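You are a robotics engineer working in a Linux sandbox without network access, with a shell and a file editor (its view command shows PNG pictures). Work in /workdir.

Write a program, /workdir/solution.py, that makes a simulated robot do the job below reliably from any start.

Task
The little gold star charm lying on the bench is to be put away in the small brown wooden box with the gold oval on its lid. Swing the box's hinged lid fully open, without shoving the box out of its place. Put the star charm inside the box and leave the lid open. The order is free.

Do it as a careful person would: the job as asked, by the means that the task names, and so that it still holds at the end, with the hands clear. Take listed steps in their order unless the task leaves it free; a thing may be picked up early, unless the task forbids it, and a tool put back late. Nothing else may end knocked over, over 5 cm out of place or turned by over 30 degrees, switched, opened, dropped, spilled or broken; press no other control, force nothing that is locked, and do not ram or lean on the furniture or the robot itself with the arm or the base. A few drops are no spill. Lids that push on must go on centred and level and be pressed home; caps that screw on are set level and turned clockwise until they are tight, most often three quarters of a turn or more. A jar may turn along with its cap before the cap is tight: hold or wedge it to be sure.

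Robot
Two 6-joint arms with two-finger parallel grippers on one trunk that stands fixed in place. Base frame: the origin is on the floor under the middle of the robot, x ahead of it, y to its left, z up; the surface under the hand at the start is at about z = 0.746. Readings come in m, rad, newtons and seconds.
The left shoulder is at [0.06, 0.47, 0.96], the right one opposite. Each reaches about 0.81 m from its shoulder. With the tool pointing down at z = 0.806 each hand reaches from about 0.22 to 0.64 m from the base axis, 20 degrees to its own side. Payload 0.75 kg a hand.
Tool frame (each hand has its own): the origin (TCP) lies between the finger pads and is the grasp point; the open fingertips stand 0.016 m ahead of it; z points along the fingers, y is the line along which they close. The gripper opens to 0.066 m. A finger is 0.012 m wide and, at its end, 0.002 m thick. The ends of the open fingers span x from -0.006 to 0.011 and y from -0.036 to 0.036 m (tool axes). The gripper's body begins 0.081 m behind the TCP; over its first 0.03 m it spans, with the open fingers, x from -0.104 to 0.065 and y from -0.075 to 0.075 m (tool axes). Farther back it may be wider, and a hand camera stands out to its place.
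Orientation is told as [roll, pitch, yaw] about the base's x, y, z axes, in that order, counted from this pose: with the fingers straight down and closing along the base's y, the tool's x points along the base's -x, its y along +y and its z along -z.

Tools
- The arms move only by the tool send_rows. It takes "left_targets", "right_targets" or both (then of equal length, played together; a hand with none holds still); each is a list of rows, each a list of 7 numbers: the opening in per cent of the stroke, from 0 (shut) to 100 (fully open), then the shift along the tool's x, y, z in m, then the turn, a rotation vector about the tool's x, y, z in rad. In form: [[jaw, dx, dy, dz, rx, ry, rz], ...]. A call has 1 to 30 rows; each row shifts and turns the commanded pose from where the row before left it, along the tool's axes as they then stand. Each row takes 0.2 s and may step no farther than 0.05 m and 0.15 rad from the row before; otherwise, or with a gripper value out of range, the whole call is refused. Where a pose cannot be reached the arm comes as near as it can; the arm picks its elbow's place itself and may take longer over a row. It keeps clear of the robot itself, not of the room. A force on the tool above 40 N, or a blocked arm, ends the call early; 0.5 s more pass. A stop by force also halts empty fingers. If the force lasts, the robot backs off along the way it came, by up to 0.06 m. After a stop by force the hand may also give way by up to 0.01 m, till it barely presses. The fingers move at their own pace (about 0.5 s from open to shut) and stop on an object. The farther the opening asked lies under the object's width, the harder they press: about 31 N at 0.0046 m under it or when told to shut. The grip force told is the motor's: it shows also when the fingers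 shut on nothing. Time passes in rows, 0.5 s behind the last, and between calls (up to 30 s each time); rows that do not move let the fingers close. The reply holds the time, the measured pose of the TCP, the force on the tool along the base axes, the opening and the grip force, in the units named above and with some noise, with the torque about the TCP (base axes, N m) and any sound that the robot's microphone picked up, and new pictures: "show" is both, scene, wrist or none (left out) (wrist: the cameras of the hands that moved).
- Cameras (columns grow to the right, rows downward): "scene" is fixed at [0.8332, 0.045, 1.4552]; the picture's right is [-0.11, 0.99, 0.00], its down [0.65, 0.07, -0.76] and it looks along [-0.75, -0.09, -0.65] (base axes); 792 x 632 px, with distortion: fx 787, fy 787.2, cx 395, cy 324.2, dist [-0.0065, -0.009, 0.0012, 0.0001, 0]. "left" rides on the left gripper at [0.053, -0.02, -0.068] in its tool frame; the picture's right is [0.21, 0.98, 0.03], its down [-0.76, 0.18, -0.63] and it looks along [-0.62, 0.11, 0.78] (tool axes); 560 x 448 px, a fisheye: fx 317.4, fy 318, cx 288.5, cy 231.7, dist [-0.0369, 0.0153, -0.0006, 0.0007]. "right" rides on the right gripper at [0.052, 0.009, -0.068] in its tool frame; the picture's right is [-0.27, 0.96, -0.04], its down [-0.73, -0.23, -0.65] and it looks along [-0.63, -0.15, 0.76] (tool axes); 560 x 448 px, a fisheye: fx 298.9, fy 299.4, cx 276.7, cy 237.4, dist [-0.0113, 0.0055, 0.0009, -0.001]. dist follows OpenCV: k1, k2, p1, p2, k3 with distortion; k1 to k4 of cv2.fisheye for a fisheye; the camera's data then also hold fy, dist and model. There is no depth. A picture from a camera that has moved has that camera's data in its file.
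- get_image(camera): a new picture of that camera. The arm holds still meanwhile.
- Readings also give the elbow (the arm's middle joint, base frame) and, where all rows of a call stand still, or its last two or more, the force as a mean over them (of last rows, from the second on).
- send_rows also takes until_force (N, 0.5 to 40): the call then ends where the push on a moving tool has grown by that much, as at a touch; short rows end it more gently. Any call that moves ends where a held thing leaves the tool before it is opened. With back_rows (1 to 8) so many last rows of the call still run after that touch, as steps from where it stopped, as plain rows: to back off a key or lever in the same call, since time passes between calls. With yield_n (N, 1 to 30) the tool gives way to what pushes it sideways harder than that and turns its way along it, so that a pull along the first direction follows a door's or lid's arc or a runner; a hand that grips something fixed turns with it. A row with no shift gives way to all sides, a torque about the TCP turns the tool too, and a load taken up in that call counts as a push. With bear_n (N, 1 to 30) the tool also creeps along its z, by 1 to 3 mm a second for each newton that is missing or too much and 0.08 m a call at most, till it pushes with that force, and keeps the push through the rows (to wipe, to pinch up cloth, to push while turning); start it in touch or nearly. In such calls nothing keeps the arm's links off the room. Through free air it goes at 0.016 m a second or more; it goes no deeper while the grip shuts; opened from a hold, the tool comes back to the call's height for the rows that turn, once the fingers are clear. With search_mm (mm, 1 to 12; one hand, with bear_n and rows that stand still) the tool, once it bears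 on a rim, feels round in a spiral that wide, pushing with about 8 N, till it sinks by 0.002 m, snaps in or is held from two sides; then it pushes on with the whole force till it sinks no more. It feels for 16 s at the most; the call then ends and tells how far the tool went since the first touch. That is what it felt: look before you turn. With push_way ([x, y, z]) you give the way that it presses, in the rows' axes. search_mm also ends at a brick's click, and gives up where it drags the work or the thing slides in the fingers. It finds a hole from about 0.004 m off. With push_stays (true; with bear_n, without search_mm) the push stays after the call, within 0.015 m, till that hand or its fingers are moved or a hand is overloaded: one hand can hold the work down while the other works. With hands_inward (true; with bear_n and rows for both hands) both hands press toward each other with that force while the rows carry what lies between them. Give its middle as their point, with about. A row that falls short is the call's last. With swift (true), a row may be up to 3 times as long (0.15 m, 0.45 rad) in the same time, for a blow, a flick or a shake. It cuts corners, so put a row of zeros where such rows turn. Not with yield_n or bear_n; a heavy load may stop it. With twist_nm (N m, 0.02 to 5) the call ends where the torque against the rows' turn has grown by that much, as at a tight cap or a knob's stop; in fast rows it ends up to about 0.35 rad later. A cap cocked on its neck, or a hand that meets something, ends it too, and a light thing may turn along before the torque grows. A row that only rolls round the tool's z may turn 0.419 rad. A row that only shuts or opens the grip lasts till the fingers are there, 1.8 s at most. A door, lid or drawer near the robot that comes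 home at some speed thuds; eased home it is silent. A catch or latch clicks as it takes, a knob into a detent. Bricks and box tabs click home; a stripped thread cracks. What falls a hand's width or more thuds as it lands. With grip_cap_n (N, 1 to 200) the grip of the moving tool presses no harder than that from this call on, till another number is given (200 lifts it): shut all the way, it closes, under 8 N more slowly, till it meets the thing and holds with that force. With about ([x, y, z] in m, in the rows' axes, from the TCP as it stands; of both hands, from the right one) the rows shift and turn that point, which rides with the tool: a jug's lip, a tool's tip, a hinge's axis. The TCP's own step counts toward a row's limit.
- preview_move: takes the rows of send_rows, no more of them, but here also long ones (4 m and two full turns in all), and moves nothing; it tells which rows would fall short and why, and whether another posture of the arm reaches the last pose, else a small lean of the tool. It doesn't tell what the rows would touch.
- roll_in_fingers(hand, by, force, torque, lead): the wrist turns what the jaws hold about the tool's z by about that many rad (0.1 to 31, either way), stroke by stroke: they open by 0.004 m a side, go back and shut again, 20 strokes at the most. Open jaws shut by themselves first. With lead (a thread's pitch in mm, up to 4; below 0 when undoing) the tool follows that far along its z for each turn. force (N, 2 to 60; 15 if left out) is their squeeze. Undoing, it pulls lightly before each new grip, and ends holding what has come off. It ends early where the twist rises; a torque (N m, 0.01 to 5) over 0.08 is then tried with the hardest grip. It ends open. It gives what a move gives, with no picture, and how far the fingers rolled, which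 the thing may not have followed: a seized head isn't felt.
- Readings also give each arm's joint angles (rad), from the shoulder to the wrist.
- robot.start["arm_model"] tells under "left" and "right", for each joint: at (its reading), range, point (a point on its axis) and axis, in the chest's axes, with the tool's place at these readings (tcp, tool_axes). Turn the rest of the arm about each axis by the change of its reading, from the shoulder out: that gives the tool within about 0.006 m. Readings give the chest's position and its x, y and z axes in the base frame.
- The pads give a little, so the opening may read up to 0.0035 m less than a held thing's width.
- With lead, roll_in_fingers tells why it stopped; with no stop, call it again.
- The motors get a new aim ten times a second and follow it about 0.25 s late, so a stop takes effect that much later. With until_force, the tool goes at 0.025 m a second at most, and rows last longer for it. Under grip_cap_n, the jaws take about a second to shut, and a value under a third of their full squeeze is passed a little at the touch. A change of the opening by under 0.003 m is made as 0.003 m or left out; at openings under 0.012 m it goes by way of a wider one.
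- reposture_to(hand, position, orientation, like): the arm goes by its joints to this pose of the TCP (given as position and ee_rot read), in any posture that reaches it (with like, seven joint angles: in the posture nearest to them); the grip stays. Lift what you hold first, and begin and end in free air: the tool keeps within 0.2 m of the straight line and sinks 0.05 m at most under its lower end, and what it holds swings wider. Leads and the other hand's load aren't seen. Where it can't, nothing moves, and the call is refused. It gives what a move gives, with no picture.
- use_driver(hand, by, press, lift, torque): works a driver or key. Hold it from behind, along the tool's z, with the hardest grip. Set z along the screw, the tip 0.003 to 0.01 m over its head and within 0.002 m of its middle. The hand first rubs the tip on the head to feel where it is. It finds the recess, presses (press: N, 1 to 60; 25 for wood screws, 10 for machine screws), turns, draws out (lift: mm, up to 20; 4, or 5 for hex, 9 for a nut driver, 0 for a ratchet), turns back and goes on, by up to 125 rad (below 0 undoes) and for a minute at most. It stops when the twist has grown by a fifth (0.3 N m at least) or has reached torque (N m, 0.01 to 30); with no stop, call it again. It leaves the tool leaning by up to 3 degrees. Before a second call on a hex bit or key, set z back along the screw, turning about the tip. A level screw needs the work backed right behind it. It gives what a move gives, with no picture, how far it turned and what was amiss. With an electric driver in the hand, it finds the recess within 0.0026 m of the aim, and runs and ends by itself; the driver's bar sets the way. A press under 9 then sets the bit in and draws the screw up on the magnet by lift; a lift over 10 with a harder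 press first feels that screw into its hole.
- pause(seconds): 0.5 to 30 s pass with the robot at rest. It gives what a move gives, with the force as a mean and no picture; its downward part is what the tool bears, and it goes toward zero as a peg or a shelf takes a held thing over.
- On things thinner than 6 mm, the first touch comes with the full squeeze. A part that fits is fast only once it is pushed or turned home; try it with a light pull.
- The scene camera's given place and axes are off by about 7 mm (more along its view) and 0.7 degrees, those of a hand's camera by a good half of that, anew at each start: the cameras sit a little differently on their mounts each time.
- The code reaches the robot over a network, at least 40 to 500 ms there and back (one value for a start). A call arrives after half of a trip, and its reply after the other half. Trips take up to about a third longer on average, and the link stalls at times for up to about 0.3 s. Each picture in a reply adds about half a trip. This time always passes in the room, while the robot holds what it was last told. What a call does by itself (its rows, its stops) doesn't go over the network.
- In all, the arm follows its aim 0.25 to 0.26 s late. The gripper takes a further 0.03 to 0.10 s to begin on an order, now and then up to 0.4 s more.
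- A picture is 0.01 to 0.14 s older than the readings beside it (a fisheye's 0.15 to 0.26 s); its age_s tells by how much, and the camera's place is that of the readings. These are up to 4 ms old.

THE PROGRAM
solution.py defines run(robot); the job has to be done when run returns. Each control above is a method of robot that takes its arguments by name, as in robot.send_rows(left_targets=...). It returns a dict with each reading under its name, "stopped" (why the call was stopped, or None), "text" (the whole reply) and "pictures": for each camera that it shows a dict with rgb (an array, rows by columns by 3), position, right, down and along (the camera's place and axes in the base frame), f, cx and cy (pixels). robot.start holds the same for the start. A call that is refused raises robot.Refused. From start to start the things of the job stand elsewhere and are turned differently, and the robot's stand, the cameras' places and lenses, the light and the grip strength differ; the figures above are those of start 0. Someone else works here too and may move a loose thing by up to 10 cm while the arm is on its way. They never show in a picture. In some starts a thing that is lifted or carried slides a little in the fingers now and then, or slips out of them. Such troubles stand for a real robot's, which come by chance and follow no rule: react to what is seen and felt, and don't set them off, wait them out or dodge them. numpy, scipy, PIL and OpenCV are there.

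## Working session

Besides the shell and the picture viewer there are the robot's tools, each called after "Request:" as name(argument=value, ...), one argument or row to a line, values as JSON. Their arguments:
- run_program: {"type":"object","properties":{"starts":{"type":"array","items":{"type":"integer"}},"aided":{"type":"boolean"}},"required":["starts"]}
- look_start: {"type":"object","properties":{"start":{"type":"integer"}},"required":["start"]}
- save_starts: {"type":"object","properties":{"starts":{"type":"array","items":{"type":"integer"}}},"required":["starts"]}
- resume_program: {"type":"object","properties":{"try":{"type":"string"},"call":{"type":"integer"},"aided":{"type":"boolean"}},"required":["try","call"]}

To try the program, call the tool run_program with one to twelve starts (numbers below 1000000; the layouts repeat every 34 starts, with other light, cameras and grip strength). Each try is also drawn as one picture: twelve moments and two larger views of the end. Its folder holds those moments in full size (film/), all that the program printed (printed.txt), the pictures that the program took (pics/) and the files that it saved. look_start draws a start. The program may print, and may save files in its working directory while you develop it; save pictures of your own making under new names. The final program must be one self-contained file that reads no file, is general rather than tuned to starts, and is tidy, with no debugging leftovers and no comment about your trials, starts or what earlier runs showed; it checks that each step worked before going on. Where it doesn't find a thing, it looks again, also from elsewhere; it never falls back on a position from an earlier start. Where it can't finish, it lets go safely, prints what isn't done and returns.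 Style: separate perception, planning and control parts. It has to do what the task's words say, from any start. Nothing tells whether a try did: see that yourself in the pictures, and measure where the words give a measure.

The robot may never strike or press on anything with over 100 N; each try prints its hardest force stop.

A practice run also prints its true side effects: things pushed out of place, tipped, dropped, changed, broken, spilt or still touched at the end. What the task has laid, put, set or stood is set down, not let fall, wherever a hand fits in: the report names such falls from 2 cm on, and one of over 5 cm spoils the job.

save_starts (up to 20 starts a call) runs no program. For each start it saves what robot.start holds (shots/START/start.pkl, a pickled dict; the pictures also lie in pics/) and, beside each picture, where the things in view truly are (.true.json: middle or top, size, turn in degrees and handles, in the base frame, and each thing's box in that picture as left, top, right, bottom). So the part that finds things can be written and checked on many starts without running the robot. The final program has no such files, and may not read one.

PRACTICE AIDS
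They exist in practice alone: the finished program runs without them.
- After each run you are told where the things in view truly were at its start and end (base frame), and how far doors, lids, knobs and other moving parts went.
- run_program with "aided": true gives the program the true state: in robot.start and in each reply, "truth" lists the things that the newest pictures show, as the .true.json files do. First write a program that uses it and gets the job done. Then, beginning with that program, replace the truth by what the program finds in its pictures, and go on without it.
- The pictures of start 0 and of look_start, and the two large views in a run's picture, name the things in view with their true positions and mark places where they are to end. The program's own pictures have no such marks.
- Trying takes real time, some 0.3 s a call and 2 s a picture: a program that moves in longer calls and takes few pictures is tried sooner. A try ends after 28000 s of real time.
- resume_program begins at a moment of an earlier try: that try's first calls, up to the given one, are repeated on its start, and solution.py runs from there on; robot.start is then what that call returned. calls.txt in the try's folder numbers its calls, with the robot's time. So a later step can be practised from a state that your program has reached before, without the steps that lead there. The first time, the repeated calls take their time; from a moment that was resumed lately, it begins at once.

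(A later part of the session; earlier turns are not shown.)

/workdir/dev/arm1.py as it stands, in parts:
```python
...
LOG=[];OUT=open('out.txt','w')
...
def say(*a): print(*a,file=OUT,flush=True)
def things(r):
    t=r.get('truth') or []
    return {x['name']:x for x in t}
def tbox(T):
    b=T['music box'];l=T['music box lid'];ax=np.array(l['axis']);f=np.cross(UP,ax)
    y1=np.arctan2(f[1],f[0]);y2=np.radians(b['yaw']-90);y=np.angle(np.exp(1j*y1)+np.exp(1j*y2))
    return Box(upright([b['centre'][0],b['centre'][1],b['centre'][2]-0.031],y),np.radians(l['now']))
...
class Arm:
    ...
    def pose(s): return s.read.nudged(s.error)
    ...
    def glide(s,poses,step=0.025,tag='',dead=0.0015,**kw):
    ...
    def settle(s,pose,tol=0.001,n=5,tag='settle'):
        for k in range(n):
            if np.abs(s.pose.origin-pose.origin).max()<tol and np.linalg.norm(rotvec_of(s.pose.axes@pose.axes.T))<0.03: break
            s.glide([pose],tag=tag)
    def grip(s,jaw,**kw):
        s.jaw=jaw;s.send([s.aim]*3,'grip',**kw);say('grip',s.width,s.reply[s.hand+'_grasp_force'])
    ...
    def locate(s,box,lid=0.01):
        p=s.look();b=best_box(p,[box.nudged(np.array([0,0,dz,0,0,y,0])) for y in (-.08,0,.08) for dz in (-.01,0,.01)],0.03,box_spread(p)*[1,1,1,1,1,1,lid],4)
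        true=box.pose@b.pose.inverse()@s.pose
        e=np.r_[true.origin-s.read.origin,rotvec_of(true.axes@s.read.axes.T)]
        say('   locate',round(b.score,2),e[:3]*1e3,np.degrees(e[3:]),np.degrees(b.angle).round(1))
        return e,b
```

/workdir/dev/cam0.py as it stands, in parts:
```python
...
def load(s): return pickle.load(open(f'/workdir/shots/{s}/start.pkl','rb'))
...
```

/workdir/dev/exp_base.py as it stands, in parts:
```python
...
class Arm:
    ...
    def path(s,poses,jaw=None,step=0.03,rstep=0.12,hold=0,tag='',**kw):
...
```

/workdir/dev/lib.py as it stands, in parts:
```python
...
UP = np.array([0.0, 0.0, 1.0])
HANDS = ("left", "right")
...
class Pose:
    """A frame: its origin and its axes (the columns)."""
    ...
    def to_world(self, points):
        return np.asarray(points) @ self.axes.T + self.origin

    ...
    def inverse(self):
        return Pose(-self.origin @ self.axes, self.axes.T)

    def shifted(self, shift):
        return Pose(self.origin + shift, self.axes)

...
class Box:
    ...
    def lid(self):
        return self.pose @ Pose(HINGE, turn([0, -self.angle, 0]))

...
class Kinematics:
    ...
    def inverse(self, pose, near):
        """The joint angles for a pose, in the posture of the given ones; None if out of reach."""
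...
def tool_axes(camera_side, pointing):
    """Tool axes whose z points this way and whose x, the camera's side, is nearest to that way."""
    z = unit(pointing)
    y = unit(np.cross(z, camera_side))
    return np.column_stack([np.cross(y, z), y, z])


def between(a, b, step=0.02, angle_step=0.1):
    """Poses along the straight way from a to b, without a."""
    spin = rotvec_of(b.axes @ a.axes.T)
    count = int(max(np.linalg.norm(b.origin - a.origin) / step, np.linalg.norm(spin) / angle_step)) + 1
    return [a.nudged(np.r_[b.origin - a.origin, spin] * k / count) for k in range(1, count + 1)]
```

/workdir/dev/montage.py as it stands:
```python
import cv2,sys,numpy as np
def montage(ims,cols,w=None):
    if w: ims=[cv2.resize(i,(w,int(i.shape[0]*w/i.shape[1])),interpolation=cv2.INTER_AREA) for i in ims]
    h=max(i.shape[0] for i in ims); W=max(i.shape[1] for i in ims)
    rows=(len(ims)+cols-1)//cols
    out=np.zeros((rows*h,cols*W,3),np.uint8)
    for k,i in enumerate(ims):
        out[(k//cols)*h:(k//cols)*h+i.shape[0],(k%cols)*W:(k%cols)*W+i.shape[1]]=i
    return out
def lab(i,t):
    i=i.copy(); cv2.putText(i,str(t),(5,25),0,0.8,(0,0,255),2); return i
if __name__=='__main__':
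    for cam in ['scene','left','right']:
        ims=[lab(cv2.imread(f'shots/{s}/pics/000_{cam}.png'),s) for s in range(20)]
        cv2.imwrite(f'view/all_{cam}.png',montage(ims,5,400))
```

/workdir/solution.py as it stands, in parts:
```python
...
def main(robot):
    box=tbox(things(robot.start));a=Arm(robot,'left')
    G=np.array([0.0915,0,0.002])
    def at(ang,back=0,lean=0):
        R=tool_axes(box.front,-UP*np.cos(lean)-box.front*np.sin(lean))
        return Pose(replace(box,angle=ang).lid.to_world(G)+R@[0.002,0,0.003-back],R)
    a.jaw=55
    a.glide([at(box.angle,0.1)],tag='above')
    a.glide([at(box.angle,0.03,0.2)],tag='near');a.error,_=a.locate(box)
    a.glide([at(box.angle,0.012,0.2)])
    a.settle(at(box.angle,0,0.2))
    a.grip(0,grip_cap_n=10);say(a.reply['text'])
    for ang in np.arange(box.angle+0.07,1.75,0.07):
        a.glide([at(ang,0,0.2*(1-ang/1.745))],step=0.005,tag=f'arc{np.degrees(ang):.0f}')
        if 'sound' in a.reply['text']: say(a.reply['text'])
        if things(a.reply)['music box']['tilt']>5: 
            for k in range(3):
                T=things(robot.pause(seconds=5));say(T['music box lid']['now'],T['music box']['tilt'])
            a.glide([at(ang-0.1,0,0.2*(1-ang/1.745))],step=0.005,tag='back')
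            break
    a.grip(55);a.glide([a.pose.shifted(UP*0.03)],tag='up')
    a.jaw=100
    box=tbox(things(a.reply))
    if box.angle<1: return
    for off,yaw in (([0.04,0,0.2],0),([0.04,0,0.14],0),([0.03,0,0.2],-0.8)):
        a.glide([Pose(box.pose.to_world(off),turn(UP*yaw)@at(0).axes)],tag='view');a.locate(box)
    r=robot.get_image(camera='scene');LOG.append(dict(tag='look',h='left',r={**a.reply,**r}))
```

```bash
cd /workdir; head -12 runs/005_start5/out.txt | tr -s ' ' | cut -c1-250; python3 -c "
import pickle
D=pickle.load(open('runs/005_start5/log.pkl','rb'))
for i in (0,1,4): print([ (k,v) for k,v in D['log'][i]['r'].items() if k not in ('text','truth','pictures') and not k.startswith(('left_','right_','chest'))])
import sys,glob;sys.path.insert(0,'dev')
from montage import *
f8=sorted(glob.glob('runs/005_start8/pics/*.png'));f16=sorted(glob.glob('runs/005_start16/pics/*.png'));f5=sorted(glob.glob('runs/005_start5/film/*.png'))
cv2.imwrite('view/a.png',montage([cv2.imread(f) for f in f8[-3:]+[f16[-3],f16[-1],f5[4]]],3,560))"
```

```text
mount 0.981916606426239
1 above miss [-0.1 1.8 0.2] lag [ 3.7 11.9 -10.8 2.2 -6.5 6.8] w 0.0359 0.1 lid 18.2 box [0.362, 0.135, 0.776] -30.0 0
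2 near miss [ 6.6 6.7 59.4] lag [ 83.5 137.2 -0.1 -139.2 -54.6 121.2] w 0.0359 0.0 lid 18.2 box [0.362, 0.135, 0.776] -30.0 0
 locate 0.91 [-3.6 -5.9 0.9] [-0.8 0. -0.9] 18.2
4 miss [-2.1 3.3 45.3] lag [ 69.5 137.3 -7.7 -139.7 -46. 131. ] w 0.0359 0.0 lid 18.2 box [0.362, 0.135, 0.776] -30.0 0
5 settle miss [-3.8 -2.3 44.6] lag [ 59.9 128.7 -2.7 -141.9 -50. 128.3] w 0.0359 0.0 lid 18.2 box [0.362, 0.135, 0.776] -30.0 0
6 settle miss [-5. -1.2 43.6] lag [ 60.4 128.2 -8. -144.8 -52.8 132.4] w 0.0359 0.0 lid 18.2 box [0.362, 0.135, 0.776] -30.0 0
7 settle miss [-4. -2.1 43.2] lag [ 61. 127.2 -12.8 -144.8 -47.3 126. ] w 0.0359 0.0 lid 18.2 box [0.362, 0.135, 0.776] -30.0 0
8 settle miss [-2.9 -3. 43.3] lag [ 63.7 128.1 -18.5 -148.9 -39.6 132.1] w 0.0359 0.1 lid 18.2 box [0.362, 0.135, 0.776] -30.0 0
9 settle miss [-2.5 -2.4 44.6] lag [ 63.4 128.4 -20.3 -144.8 -46.9 128.7] w 0.0359 0.1 lid 18.2 box [0.362, 0.135, 0.776] -30.0 0
grip 0.0 0.0
clock: 13.6
[('stopped', None), ('clock', 2.7), ("left joints allow a turn about the tool's z of", [4.887, -1.047])]
[('stopped', None), ('clock', 3.5), ('left hand out of reach, approached as far as the arm can', 'row 1 (row 1: the arm would meet the other arm; short by 0.008 m and 0.017 rad)'), ("left joints allow a turn about the tool's z of", [0.349, -1.047]), ('the left wrist leant on something, up to 8 N', '')]
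[('stopped', None), ('clock', 6.4), ("left joints allow a turn about the tool's z of", [5.061, -1.047])]
```

View /workdir/view/a.png

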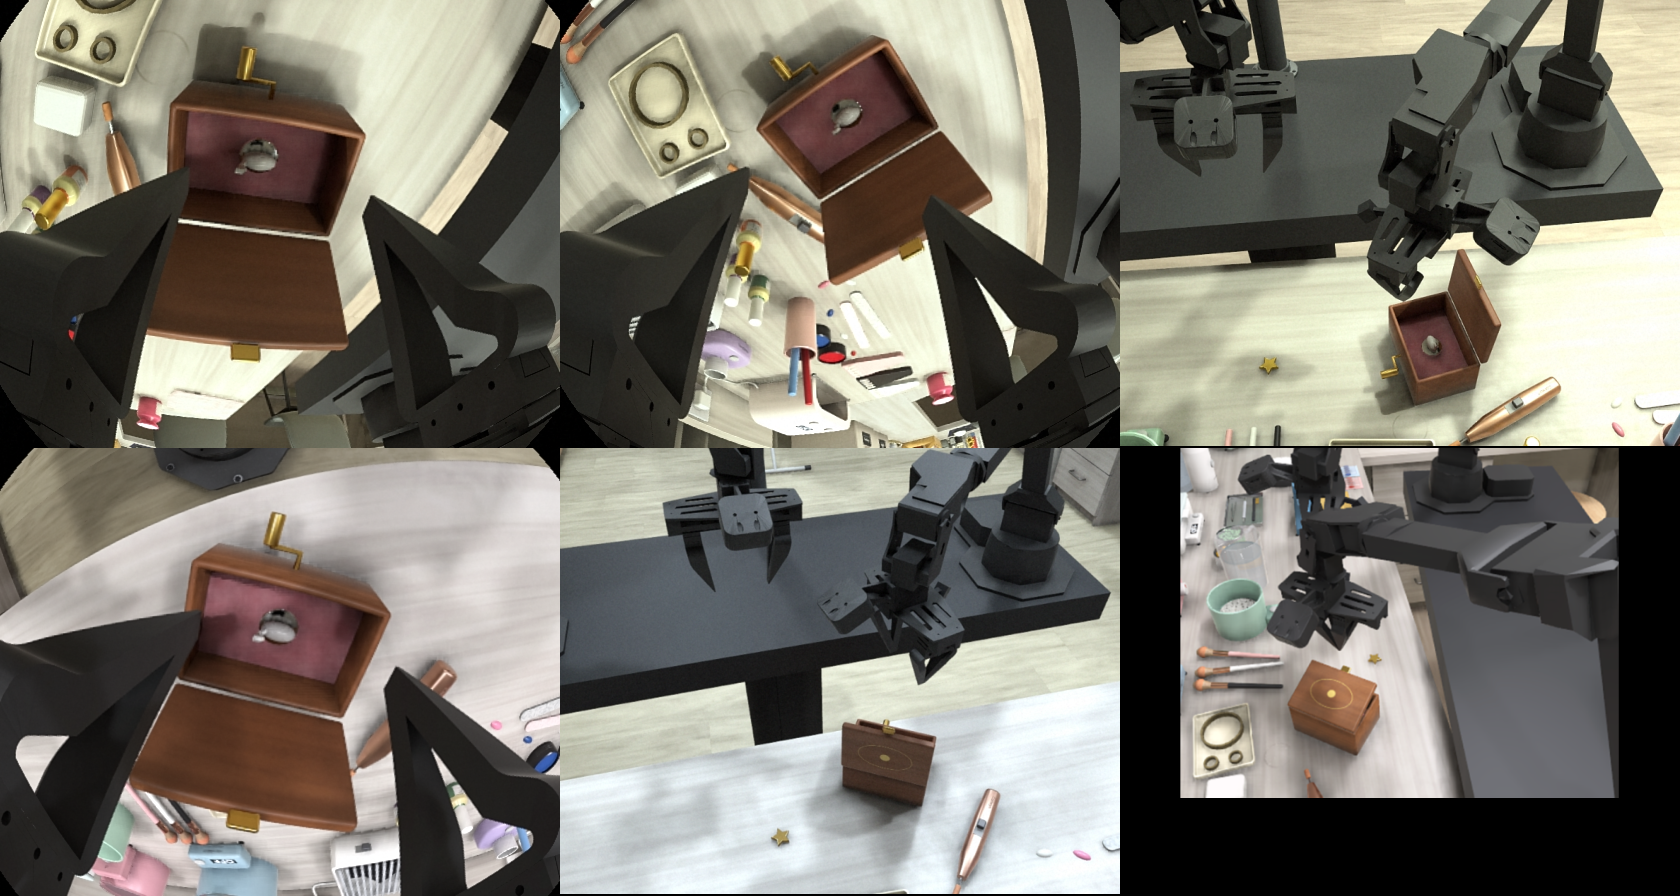

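```bash
cd /workdir; cat > dev/e5.py <<'E'
def main(robot):
    box=tbox(things(robot.start));A={h:Arm(robot,h) for h in HANDS}
    G=np.array([0.0915,0,0.002])
    def at(ang,back=0,lean=0):
        R=tool_axes(box.front*sg,-UP*np.cos(lean)-box.front*np.sin(lean))
        return Pose(replace(box,angle=ang).lid.to_world(G)+R@[0.002*sg,0,0.003-back],R)
    best=None
    for sg in (1,-1):
      for h in HANDS:
        k=A[h].kin;q=A[h].joints;ok=True
        for p in between(A[h].pose,at(box.angle,0.06),0.05,0.3)+[at(box.angle,0,0.2),at(0.8,0,0),at(1.745,0,-0.1)]:
            q=k.inverse(p,q)
            if q is None or (q<k.low+.05).any() or (q>k.high-.05).any(): ok=False;break
        if ok and best is None: best=(h,sg)
    h,sg=best;a=A[h];o=A['left' if h=='right' else 'right'];say(best)
    o.glide([Pose(np.array([0.3,np.sign(o.kin.shoulder[1])*0.42,1.08]),o.pose.axes)],tag='park')
    a.jaw=55
    a.glide([at(box.angle,0.06)],tag='above')
    a.glide([at(box.angle,0.03,0.2)],tag='near');a.error,_=a.locate(box)
    a.glide([at(box.angle,0.012,0.2)])
    a.settle(at(box.angle,0,0.2))
    a.grip(0,grip_cap_n=4)
    for ang in np.r_[box.angle+0.04,box.angle+0.08,np.linspace(box.angle+0.12,1.745,9)]:
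        a.glide([at(ang,0,0.2-0.3*ang/1.745)],step=0.005,tag=f'arc{np.degrees(ang):.0f}')
        if 'sound' in a.reply['text']: say(a.reply['text'])
        if things(a.reply)['music box']['tilt']>3: 
            for k in range(2):
                T=things(robot.pause(seconds=5));say(T['music box lid']['now'],T['music box']['tilt'])
            a.glide([at(np.radians(T['music box lid']['now']),0,0.2-0.3*ang/1.745)],step=0.005,tag='back')
            break
    a.locate(tbox(things(a.reply)))
    a.grip(55);a.glide([a.pose.shifted(UP*0.02)],tag='up')
    a.locate(tbox(things(a.reply)))
    r=robot.get_image(camera='scene');LOG.append(dict(tag='look',h='left',r={**a.reply,**r}))
E
cat dev/lib.py dev/arm1.py dev/e5.py > solution.py
```

```text
(no output)
```

Request:
run_program(
  starts=[3,15,19,5,16],
  aided=true,
)

```text
start 3: the program ran to its end; ended at 33 s after 21 calls; force stops 0; side effects: the hand isn't clear of music box lid; picture: runs/006_start3/film.png
truly, at the start (base frame, m): music box lid middle [0.303, 0.152, 0.822], turned to -0.0 degrees (shut 0.0, open 100.0); star charm middle [0.348, -0.269, 0.757], turned 166.0 degrees; music box middle [0.303, 0.152, 0.785], turned 179.0 degrees; music box crank middle [0.287, 0.214, 0.784], turned to 0.5 degrees (shut 0.0, open 360.0); brush washer key middle [0.46, -0.222, 0.782], slid to -0.0 (shut 0.0, open 0.002); nail drill switch middle [0.454, 0.29, 0.784], slid to 0.0 (shut 0.0, open 0.008); nail drill middle [0.456, 0.287, 0.767], turned -52.0 degrees; nail polish cap middle [0.554, 0.239, 0.809], turned -56.0 degrees; brush washer mat middle [0.528, -0.227, 0.788], turned to -0.0 degrees (shut 0.0, open 360.0); brush washer middle [0.514, -0.226, 0.793], turned -94.0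 degrees; gel brush middle [0.579, 0.373, 0.834], turned -94.0 degrees; make-up brush middle [0.537, -0.097, 0.764], turned -4.0 degrees; make-up brush middle [0.54, -0.056, 0.764], turned 9.0 degrees; make-up brush middle [0.535, -0.127, 0.764], turned -4.0 degrees; bangle middle [0.545, 0.033, 0.763], turned -85.0 degrees; nail drill bit middle [0.511, 0.218, 0.765], turned to 0.0 degrees (shut 0.0, open 360.0)
truly, at the end (base frame, m): music box lid middle [0.305, 0.153, 0.822], turned to -0.0 degrees (shut 0.0, open 100.0); star charm middle [0.348, -0.269, 0.757], turned 166.0 degrees; music box middle [0.305, 0.153, 0.785], turned 179.0 degrees; music box crank middle [0.289, 0.215, 0.783], turned to 5.1 degrees (shut 0.0, open 360.0); nail drill switch middle [0.454, 0.29, 0.784], slid to 0.0 (shut 0.0, open 0.008); nail drill middle [0.456, 0.287, 0.767], turned -52.0 degrees; nail drill bit middle [0.511, 0.218, 0.765], turned to 0.0 degrees (shut 0.0, open 360.0); nail polish cap middle [0.554, 0.239, 0.809], turned -56.0 degrees; ring middle [0.523, 0.089, 0.761], turned -85.0 degrees; nail polish bottle middle [0.554, 0.239, 0.778], turned -56.0 degrees; felt cleaning pad middle [0.564, 0.152, 0.767]; ring middle [0.559, 0.092, 0.762], turned -85.0 degrees; ring dish middle [0.544, 0.05, 0.76], turned -85.0 degrees; bangle middle [0.545, 0.033, 0.763], turned -85.0 degrees; nail polish cap middle [0.6, 0.309, 0.809], turned -118.0 degrees; nail polish bottle middle [0.6, 0.309, 0.778], turned -118.0 degrees
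truly, parts that move: music box lid turns from 0 (shut) to 100 (open) degrees: -0 at the start, -0 to -0 on the way, -0 at the end; music box crank turns from 0 (shut) to 360 (open) degrees: 0.5 at the start, 0.5 to 5.1 on the way, 5.1 at the end; brush washer key slides from 0 (shut) to 2 (open) mm: -0 at the start, -0 to -0 on the way, -0 at the end; nail drill switch slides from 0 (shut) to 8 (open) mm: 0 at the start, 0 to 0 on the way, 0 at the end; brush washer mat turns from 0 (shut) to 360 (open) degrees: -0 at the start, -0 to -0 on the way, -0 at the end; nail drill bit turns from 0 (shut) to 360 (open) degrees: 0 at the start, 0 to 0 on the way, 0 at the end; bag sealer arm turns from 0 (shut) to 18 (open) degrees: -0 at the start, -0 to -0 on the way, -0 at the end

start 15: the program crashed; ended at 0 s after 0 calls; force stops 0; side effects: none; picture: runs/006_start15/film.png
truly, at the start (base frame, m): music box lid middle [0.402, -0.022, 0.827], turned to -0.0 degrees (shut 0.0, open 100.0); star charm middle [0.338, -0.234, 0.762], turned 143.0 degrees; music box middle [0.402, -0.022, 0.79], turned 7.0 degrees; music box crank middle [0.426, -0.082, 0.789], turned to 0.5 degrees (shut 0.0, open 360.0); nail drill bit middle [0.386, 0.26, 0.771], turned to 0.0 degrees (shut 0.0, open 360.0); water jug middle [0.549, -0.292, 0.822], turned -75.0 degrees; brush washer key middle [0.485, -0.165, 0.787], slid to -0.0 (shut 0.0, open 0.002); brush washer mat middle [0.547, -0.137, 0.793], turned to -0.0 degrees (shut 0.0, open 360.0); brush washer middle [0.534, -0.143, 0.798], turned -66.0 degrees; bangle middle [0.561, 0.104, 0.768], turned -93.0 degrees; ring middle [0.547, 0.163, 0.767], turned -93.0 degrees; nail drill switch middle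 [0.444, 0.331, 0.789], slid to 0.0 (shut 0.0, open 0.008); bag sealer arm middle [0.452, -0.542, 0.826], turned to -0.0 degrees (shut 0.0, open 18.0); ring dish middle [0.562, 0.122, 0.766], turned -93.0 degrees; nail drill middle [0.442, 0.328, 0.772], turned -130.0 degrees; ring middle [0.582, 0.162, 0.767], turned -93.0 degrees
truly, at the end (base frame, m): music box lid middle [0.402, -0.022, 0.827], turned to -0.0 degrees (shut 0.0, open 100.0); star charm middle [0.338, -0.234, 0.762], turned 143.0 degrees; music box middle [0.402, -0.022, 0.79], turned 7.0 degrees; music box crank middle [0.426, -0.082, 0.789], turned to 0.5 degrees (shut 0.0, open 360.0); nail drill bit middle [0.386, 0.26, 0.771], turned to 0.0 degrees (shut 0.0, open 360.0); water jug middle [0.549, -0.292, 0.822], turned -75.0 degrees; brush washer key middle [0.485, -0.165, 0.787], slid to -0.0 (shut 0.0, open 0.002); brush washer mat middle [0.547, -0.137, 0.793], turned to -0.0 degrees (shut 0.0, open 360.0); brush washer middle [0.534, -0.143, 0.798], turned -66.0 degrees; bangle middle [0.561, 0.104, 0.768], turned -93.0 degrees; ring middle [0.547, 0.163, 0.767], turned -93.0 degrees; nail drill switch middle [0.444, 0.331, 0.789], slid to 0.0 (shut 0.0, open 0.008); bag sealer arm middle [0.452, -0.542, 0.826], turned to -0.0 degrees (shut 0.0, open 18.0); ring dish middle [0.562, 0.122, 0.766], turned -93.0 degrees; nail drill middle [0.442, 0.328, 0.772], turned -130.0 degrees; ring middle [0.582, 0.162, 0.767], turned -93.0 degrees
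truly, parts that move: music box lid turns from 0 (shut) to 100 (open) degrees: -0 at the start, -0 to -0 on the way, -0 at the end; music box crank turns from 0 (shut) to 360 (open) degrees: 0.5 at the start, 0.5 to 0.5 on the way, 0.5 at the end; nail drill bit turns from 0 (shut) to 360 (open) degrees: 0 at the start, 0 to 0 on the way, 0 at the end; brush washer key slides from 0 (shut) to 2 (open) mm: -0 at the start, -0 to -0 on the way, -0 at the end; brush washer mat turns from 0 (shut) to 360 (open) degrees: -0 at the start, -0 to -0 on the way, -0 at the end; nail drill switch slides from 0 (shut) to 8 (open) mm: 0 at the start, 0 to 0 on the way, 0 at the end; bag sealer arm turns from 0 (shut) to 18 (open) degrees: -0 at the start, -0 to -0 on the way, -0 at the end
Traceback (most recent call last):
  File "solution.py", line 572, in run
    try: main(robot)
         ~~~~^^^^^^^
  File "solution.py", line 646, in main
    h,sg=best;a=A[h];o=A['left' if h=='right' else 'right'];say(best)
    ^^^^
TypeError: cannot unpack non-iterable NoneType object

start 19: the program crashed; ended at 0 s after 0 calls; force stops 0; side effects: none; picture: runs/006_start19/film.png
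truly, at the start (base frame, m): music box lid middle [0.307, 0.155, 0.819], turned to -0.0 degrees (shut 0.0, open 100.0); star charm middle [0.266, 0.054, 0.755], turned 93.0 degrees; music box middle [0.307, 0.155, 0.783], turned -166.0 degrees; nail drill switch middle [0.443, 0.357, 0.781], slid to 0.0 (shut 0.0, open 0.008); nail drill middle [0.446, 0.354, 0.764], turned -45.0 degrees; music box crank middle [0.275, 0.211, 0.781], turned to 0.5 degrees (shut 0.0, open 360.0); gel brush middle [0.571, 0.469, 0.831], turned -90.0 degrees; loose nail tip middle [0.448, 0.476, 0.754], turned 47.0 degrees; gel brush middle [0.571, 0.496, 0.831], turned -90.0 degrees; nail drill bit middle [0.508, 0.292, 0.763], turned to 0.0 degrees (shut 0.0, open 360.0); nail polish cap middle [0.596, 0.372, 0.807], turned -88.0 degrees; nail polish cap middle [0.596, 0.408, 0.807], turned -115.0 degrees; brush washer key middle [0.493, -0.132, 0.779], slid to -0.0 (shut 0.0, open 0.002); loose nail tip middle [0.519, 0.453, 0.754], turned -70.0 degrees; gel brush pot middle [0.571, 0.483, 0.794], turned -90.0 degrees; nail polish cap middle [0.616, 0.31, 0.807], turned -56.0 degrees
truly, at the end (base frame, m): music box lid middle [0.307, 0.155, 0.819], turned to -0.0 degrees (shut 0.0, open 100.0); star charm middle [0.266, 0.054, 0.755], turned 93.0 degrees; music box middle [0.307, 0.155, 0.783], turned -166.0 degrees; nail drill switch middle [0.443, 0.357, 0.781], slid to 0.0 (shut 0.0, open 0.008); nail drill middle [0.446, 0.354, 0.764], turned -45.0 degrees; music box crank middle [0.275, 0.211, 0.781], turned to 0.5 degrees (shut 0.0, open 360.0); gel brush middle [0.571, 0.469, 0.831], turned -90.0 degrees; loose nail tip middle [0.448, 0.476, 0.754], turned 47.0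 degrees; gel brush middle [0.571, 0.496, 0.831], turned -90.0 degrees; nail drill bit middle [0.508, 0.292, 0.763], turned to 0.0 degrees (shut 0.0, open 360.0); nail polish cap middle [0.596, 0.372, 0.807], turned -88.0 degrees; nail polish cap middle [0.596, 0.408, 0.807], turned -115.0 degrees; brush washer key middle [0.493, -0.132, 0.779], slid to -0.0 (shut 0.0, open 0.002); loose nail tip middle [0.519, 0.453, 0.754], turned -70.0 degrees; gel brush pot middle [0.571, 0.483, 0.794], turned -90.0 degrees; nail polish cap middle [0.616, 0.31, 0.807], turned -56.0 degrees
truly, parts that move: music box lid turns from 0 (shut) to 100 (open) degrees: -0 at the start, -0 to -0 on the way, -0 at the end; nail drill switch slides from 0 (shut) to 8 (open) mm: 0 at the start, 0 to 0 on the way, 0 at the end; music box crank turns from 0 (shut) to 360 (open) degrees: 0.5 at the start, 0.5 to 0.5 on the way, 0.5 at the end; nail drill bit turns from 0 (shut) to 360 (open) degrees: 0 at the start, 0 to 0 on the way, 0 at the end; brush washer key slides from 0 (shut) to 2 (open) mm: -0 at the start, -0 to -0 on the way, -0 at the end
Traceback (most recent call last):
  File "solution.py", line 572, in run
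    try: main(robot)
         ~~~~^^^^^^^
  File "solution.py", line 633, in main
    box=tbox(things(robot.start));A={h:Arm(robot,h) for h in HANDS}
                                       ~~~^^^^^^^^^
  File "solution.py", line 579, in __init__
    s.take(robot.start);s.aim=s.joints.copy()
                              ^^^^^^^^^^^^^
AttributeError: 'NoneType' object has no attribute 'copy'

start 5: the program ran to its end; ended at 31 s after 23 calls; force stops 0; side effects: the hand isn't clear of music box lid; picture: runs/006_start5/film.png
truly, at the start (base frame, m): music box lid middle [0.363, 0.138, 0.826], turned to 18.2 degrees (shut 0.0, open 100.0); star charm middle [0.292, -0.004, 0.748], turned 129.0 degrees; music box middle [0.362, 0.135, 0.776], turned -30.0 degrees; music box crank middle [0.345, 0.073, 0.775], turned to 0.5 degrees (shut 0.0, open 360.0); music box swan middle [0.362, 0.135, 0.78], turned to 0.0 degrees (shut 0.0, open 360.0); brush washer key middle [0.489, -0.135, 0.773], slid to -0.0 (shut 0.0, open 0.002); brush washer mat middle [0.557, -0.128, 0.779], turned to -0.0 degrees (shut 0.0, open 360.0); brush washer middle [0.543, -0.129, 0.784], turned -84.0 degrees; make-up brush middle [0.543, 0.001, 0.755], turned 6.0 degrees; make-up brush middle [0.54, 0.043, 0.755], turned -4.0 degrees; make-up brush middle [0.551, -0.034, 0.755], turned -8.0 degrees; bangle middle [0.552, 0.138, 0.754], turned -78.0 degrees; nail drill bit middle [0.407, 0.233, 0.757], turned to 0.0 degrees (shut 0.0, open 360.0); ring dish middle [0.548, 0.154, 0.751], turned -78.0 degrees; ring middle [0.523, 0.189, 0.752], turned -78.0 degrees; water jug middle [0.556, -0.277, 0.808], turned -104.0 degrees
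truly, at the end (base frame, m): music box lid middle [0.393, 0.186, 0.851], turned to 99.8 degrees (shut 0.0, open 100.0); star charm middle [0.292, -0.004, 0.748], turned 129.0 degrees; music box middle [0.365, 0.14, 0.776], turned -32.0 degrees; music box swan middle [0.364, 0.14, 0.78], turned to -0.5 degrees (shut 0.0, open 360.0); nail drill bit middle [0.407, 0.233, 0.757], turned to 0.0 degrees (shut 0.0, open 360.0); music box crank middle [0.347, 0.078, 0.774], turned to 4.3 degrees (shut 0.0, open 360.0); nail drill switch middle [0.379, 0.321, 0.775], slid to 0.0 (shut 0.0, open 0.008); nail drill middle [0.38, 0.317, 0.758], turned -72.0 degrees; ring middle [0.523, 0.189, 0.752], turned -78.0 degrees; felt cleaning pad middle [0.525, 0.251, 0.759]; nail polish cap middle [0.519, 0.328, 0.8], turned -93.0 degrees; ring dish middle [0.548, 0.154, 0.751], turned -78.0 degrees; ring middle [0.559, 0.197, 0.753], turned -78.0 degrees; bangle middle [0.552, 0.138, 0.754], turned -78.0 degrees; nail polish bottle middle [0.519, 0.328, 0.769], turned -93.0 degrees; nail polish cap middle [0.537, 0.377, 0.8], turned -81.0 degrees
truly, parts that move: music box lid turns from 0 (shut) to 100 (open) degrees: 18.2 at the start, 17.9 to 100 on the way, 99.8 at the end; music box crank turns from 0 (shut) to 360 (open) degrees: 0.5 at the start, 0.5 to 4.3 on the way, 4.3 at the end; music box swan turns from 0 (shut) to 360 (open) degrees: 0 at the start, -0.5 to 0 on the way, -0.5 at the end; brush washer key slides from 0 (shut) to 2 (open) mm: -0 at the start, -0 to -0 on the way, -0 at the end; brush washer mat turns from 0 (shut) to 360 (open) degrees: -0 at the start, -0 to -0 on the way, -0 at the end; nail drill bit turns from 0 (shut) to 360 (open) degrees: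 0 at the start, 0 to 0 on the way, 0 at the end; nail drill switch slides from 0 (shut) to 8 (open) mm: 0 at the start, 0 to 0 on the way, 0 at the end

start 16: the program crashed; ended at 32 s after 24 calls; force stops 0; side effects: the hand isn't clear of music box lid; picture: runs/006_start16/film.png
truly, at the start (base frame, m): music box lid middle [0.392, 0.1, 0.825], turned to 9.2 degrees (shut 0.0, open 100.0); star charm middle [0.467, -0.082, 0.753], turned 9.0 degrees; music box middle [0.391, 0.1, 0.781], turned -121.0 degrees; music box crank middle [0.329, 0.117, 0.78], turned to 0.5 degrees (shut 0.0, open 360.0); nail drill switch middle [0.531, 0.18, 0.78], slid to 0.0 (shut 0.0, open 0.008); nail drill middle [0.533, 0.178, 0.763], turned -43.0 degrees; loose nail tip middle [0.577, 0.256, 0.753], turned -12.0 degrees
truly, at the end (base frame, m): music box lid middle [0.437, 0.073, 0.857], turned to 95.1 degrees (shut 0.0, open 100.0); star charm middle [0.467, -0.082, 0.753], turned 9.0 degrees; music box middle [0.394, 0.099, 0.781], turned -121.0 degrees; music box swan middle [0.394, 0.099, 0.785], turned to -0.0 degrees (shut 0.0, open 360.0); music box crank middle [0.332, 0.116, 0.78], turned to 0.7 degrees (shut 0.0, open 360.0); nail drill switch middle [0.531, 0.18, 0.78], slid to 0.0 (shut 0.0, open 0.008); nail drill middle [0.533, 0.178, 0.763], turned -43.0 degrees; nail drill bit middle [0.598, 0.118, 0.762], turned to 0.0 degrees (shut 0.0, open 360.0); ring middle [0.606, 0.035, 0.757], turned -96.0 degrees; ring dish middle [0.619, -0.009, 0.756], turned -96.0 degrees; bangle middle [0.617, -0.027, 0.759], turned -96.0 degrees; ring middle [0.641, 0.032, 0.758], turned -96.0 degrees; loose nail tip middle [0.577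, 0.256, 0.753], turned -12.0 degrees; loose nail tip middle [0.592, 0.303, 0.753], turned -40.0 degrees; nail polish bottle middle [0.695, 0.253, 0.774], turned -116.0 degrees; gel brush middle [0.672, 0.315, 0.83], turned -92.0 degrees
truly, parts that move: music box lid turns from 0 (shut) to 100 (open) degrees: 9.2 at the start, 9 to 95.1 on the way, 95.1 at the end; music box crank turns from 0 (shut) to 360 (open) degrees: 0.5 at the start, 0.5 to 0.7 on the way, 0.7 at the end; nail drill switch slides from 0 (shut) to 8 (open) mm: 0 at the start, 0 to 0 on the way, 0 at the end; bag sealer arm turns from 0 (shut) to 18 (open) degrees: -0 at the start, -0 to -0 on the way, -0 at the end; brush washer key slides from 0 (shut) to 2 (open) mm: -0 at the start, -0 to -0 on the way, -0 at the end; nail drill bit turns from 0 (shut) to 360 (open) degrees: 0 at the start, 0 to 0 on the way, 0 at the end; music box swan turns from 0 (shut) to 360 (open) degrees: 0 at the start, -0.1 to 0 on the way, -0 at the end
Traceback (most recent call last):
  File "solution.py", line 572, in run
    try: main(robot)
         ~~~~^^^^^^^
  File "solution.py", line 663, in main
    a.grip(55);a.glide([a.pose.shifted(UP*0.02)],tag='up')
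               ~~~~~~~^^^^^^^^^^^^^^^^^^^^^^^^^^^^^^^^^^^^
  File "solution.py", line 605, in glide
    assert q is not None and (q>s.kin.low).all() and (q<s.kin.high).all(),q
           ^^^^^^^^^^^^^^^^^^^^^^^^^^^^^^^^^^^^^^^^^^^^^^^^^^^^^^^^^^^^^^
AssertionError: None
```

```bash
cd /workdir; for s in 3 15 19 5 16; do grep -E "^[0-9]+ (arc|back|up)|^[0-9.]+ [0-9]+$|sound|^\(" runs/006_start$s/out.txt | sed 's/lag \[[^]]*\]//; s/miss \[[^]]*\]//' | tr -s ' ' | cut -c1-130; done
```

```text
('left', 1)
12 arc2 w 0.0159 5.3 lid 0.0 box [0.302, 0.151, 0.787] -180.0 2
13 arc5 w 0.0159 5.6 lid 0.0 box [0.303, 0.154, 0.788] 180.0 4
0.0 4
0.0 4
14 back w 0.0159 3.4 lid -0.0 box [0.305, 0.153, 0.785] 179.0 0
17 up w 0.036 0.1 lid -0.0 box [0.305, 0.153, 0.785] 179.0 0
('left', 1)
8 arc20 w 0.016 3.0 lid 18.8 box [0.361, 0.137, 0.776] -32.0 0
9 arc23 w 0.016 2.4 lid 26.1 box [0.363, 0.136, 0.776] -30.0 0
10 arc25 w 0.016 3.2 lid 28.4 box [0.362, 0.135, 0.776] -30.0 0
11 arc34 w 0.016 3.4 lid 38.0 box [0.36, 0.136, 0.776] -31.0 0
12 arc44 w 0.016 2.6 lid 47.8 box [0.36, 0.135, 0.776] -30.0 0
13 arc53 w 0.016 2.5 lid 57.6 box [0.362, 0.134, 0.776] -30.0 0
14 arc63 w 0.016 3.1 lid 68.4 box [0.362, 0.134, 0.776] -31.0 0
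15 arc72 w 0.016 2.9 lid 78.7 box [0.36, 0.136, 0.777] -30.0 1
16 arc81 w 0.016 2.5 lid 84.7 box [0.362, 0.138, 0.776] -30.0 0
17 arc91 w 0.0144 3.5 stopped in row 4 (left hand): the held thing left the tool; the commanded pose is now the measured one lid 9
18 arc100 w 0.0144 2.7 lid 100.0 box [0.365, 0.14, 0.777] -32.0 0
21 up w 0.0365 0.1 lid 99.8 box [0.365, 0.14, 0.776] -32.0 0
('left', 1)
12 arc11 w 0.0159 3.5 lid 10.3 box [0.393, 0.098, 0.781] -121.0 0
13 arc14 w 0.0159 2.6 lid 11.8 box [0.393, 0.098, 0.781] -121.0 0
14 arc16 w 0.0159 3.0 lid 16.6 box [0.393, 0.098, 0.781] -121.0 0
15 arc27 w 0.0159 2.6 lid 25.1 box [0.393, 0.098, 0.781] -121.0 0
16 arc37 w 0.0159 2.8 lid 35.6 box [0.393, 0.098, 0.781] -121.0 0
17 arc48 w 0.0159 2.9 lid 46.5 box [0.393, 0.098, 0.781] -121.0 0
18 arc58 w 0.0159 3.3 lid 56.3 box [0.394, 0.098, 0.781] -121.0 0
19 arc69 w 0.0159 2.6 lid 65.1 box [0.394, 0.099, 0.781] -121.0 0
20 arc79 w 0.0159 2.2 lid 75.0 box [0.394, 0.099, 0.781] -121.0 0
21 arc89 w 0.0159 3.2 lid 83.8 box [0.394, 0.099, 0.781] -121.0 0
22 arc100 w 0.0159 2.7 lid 95.0 box [0.394, 0.099, 0.781] -121.0 0
```

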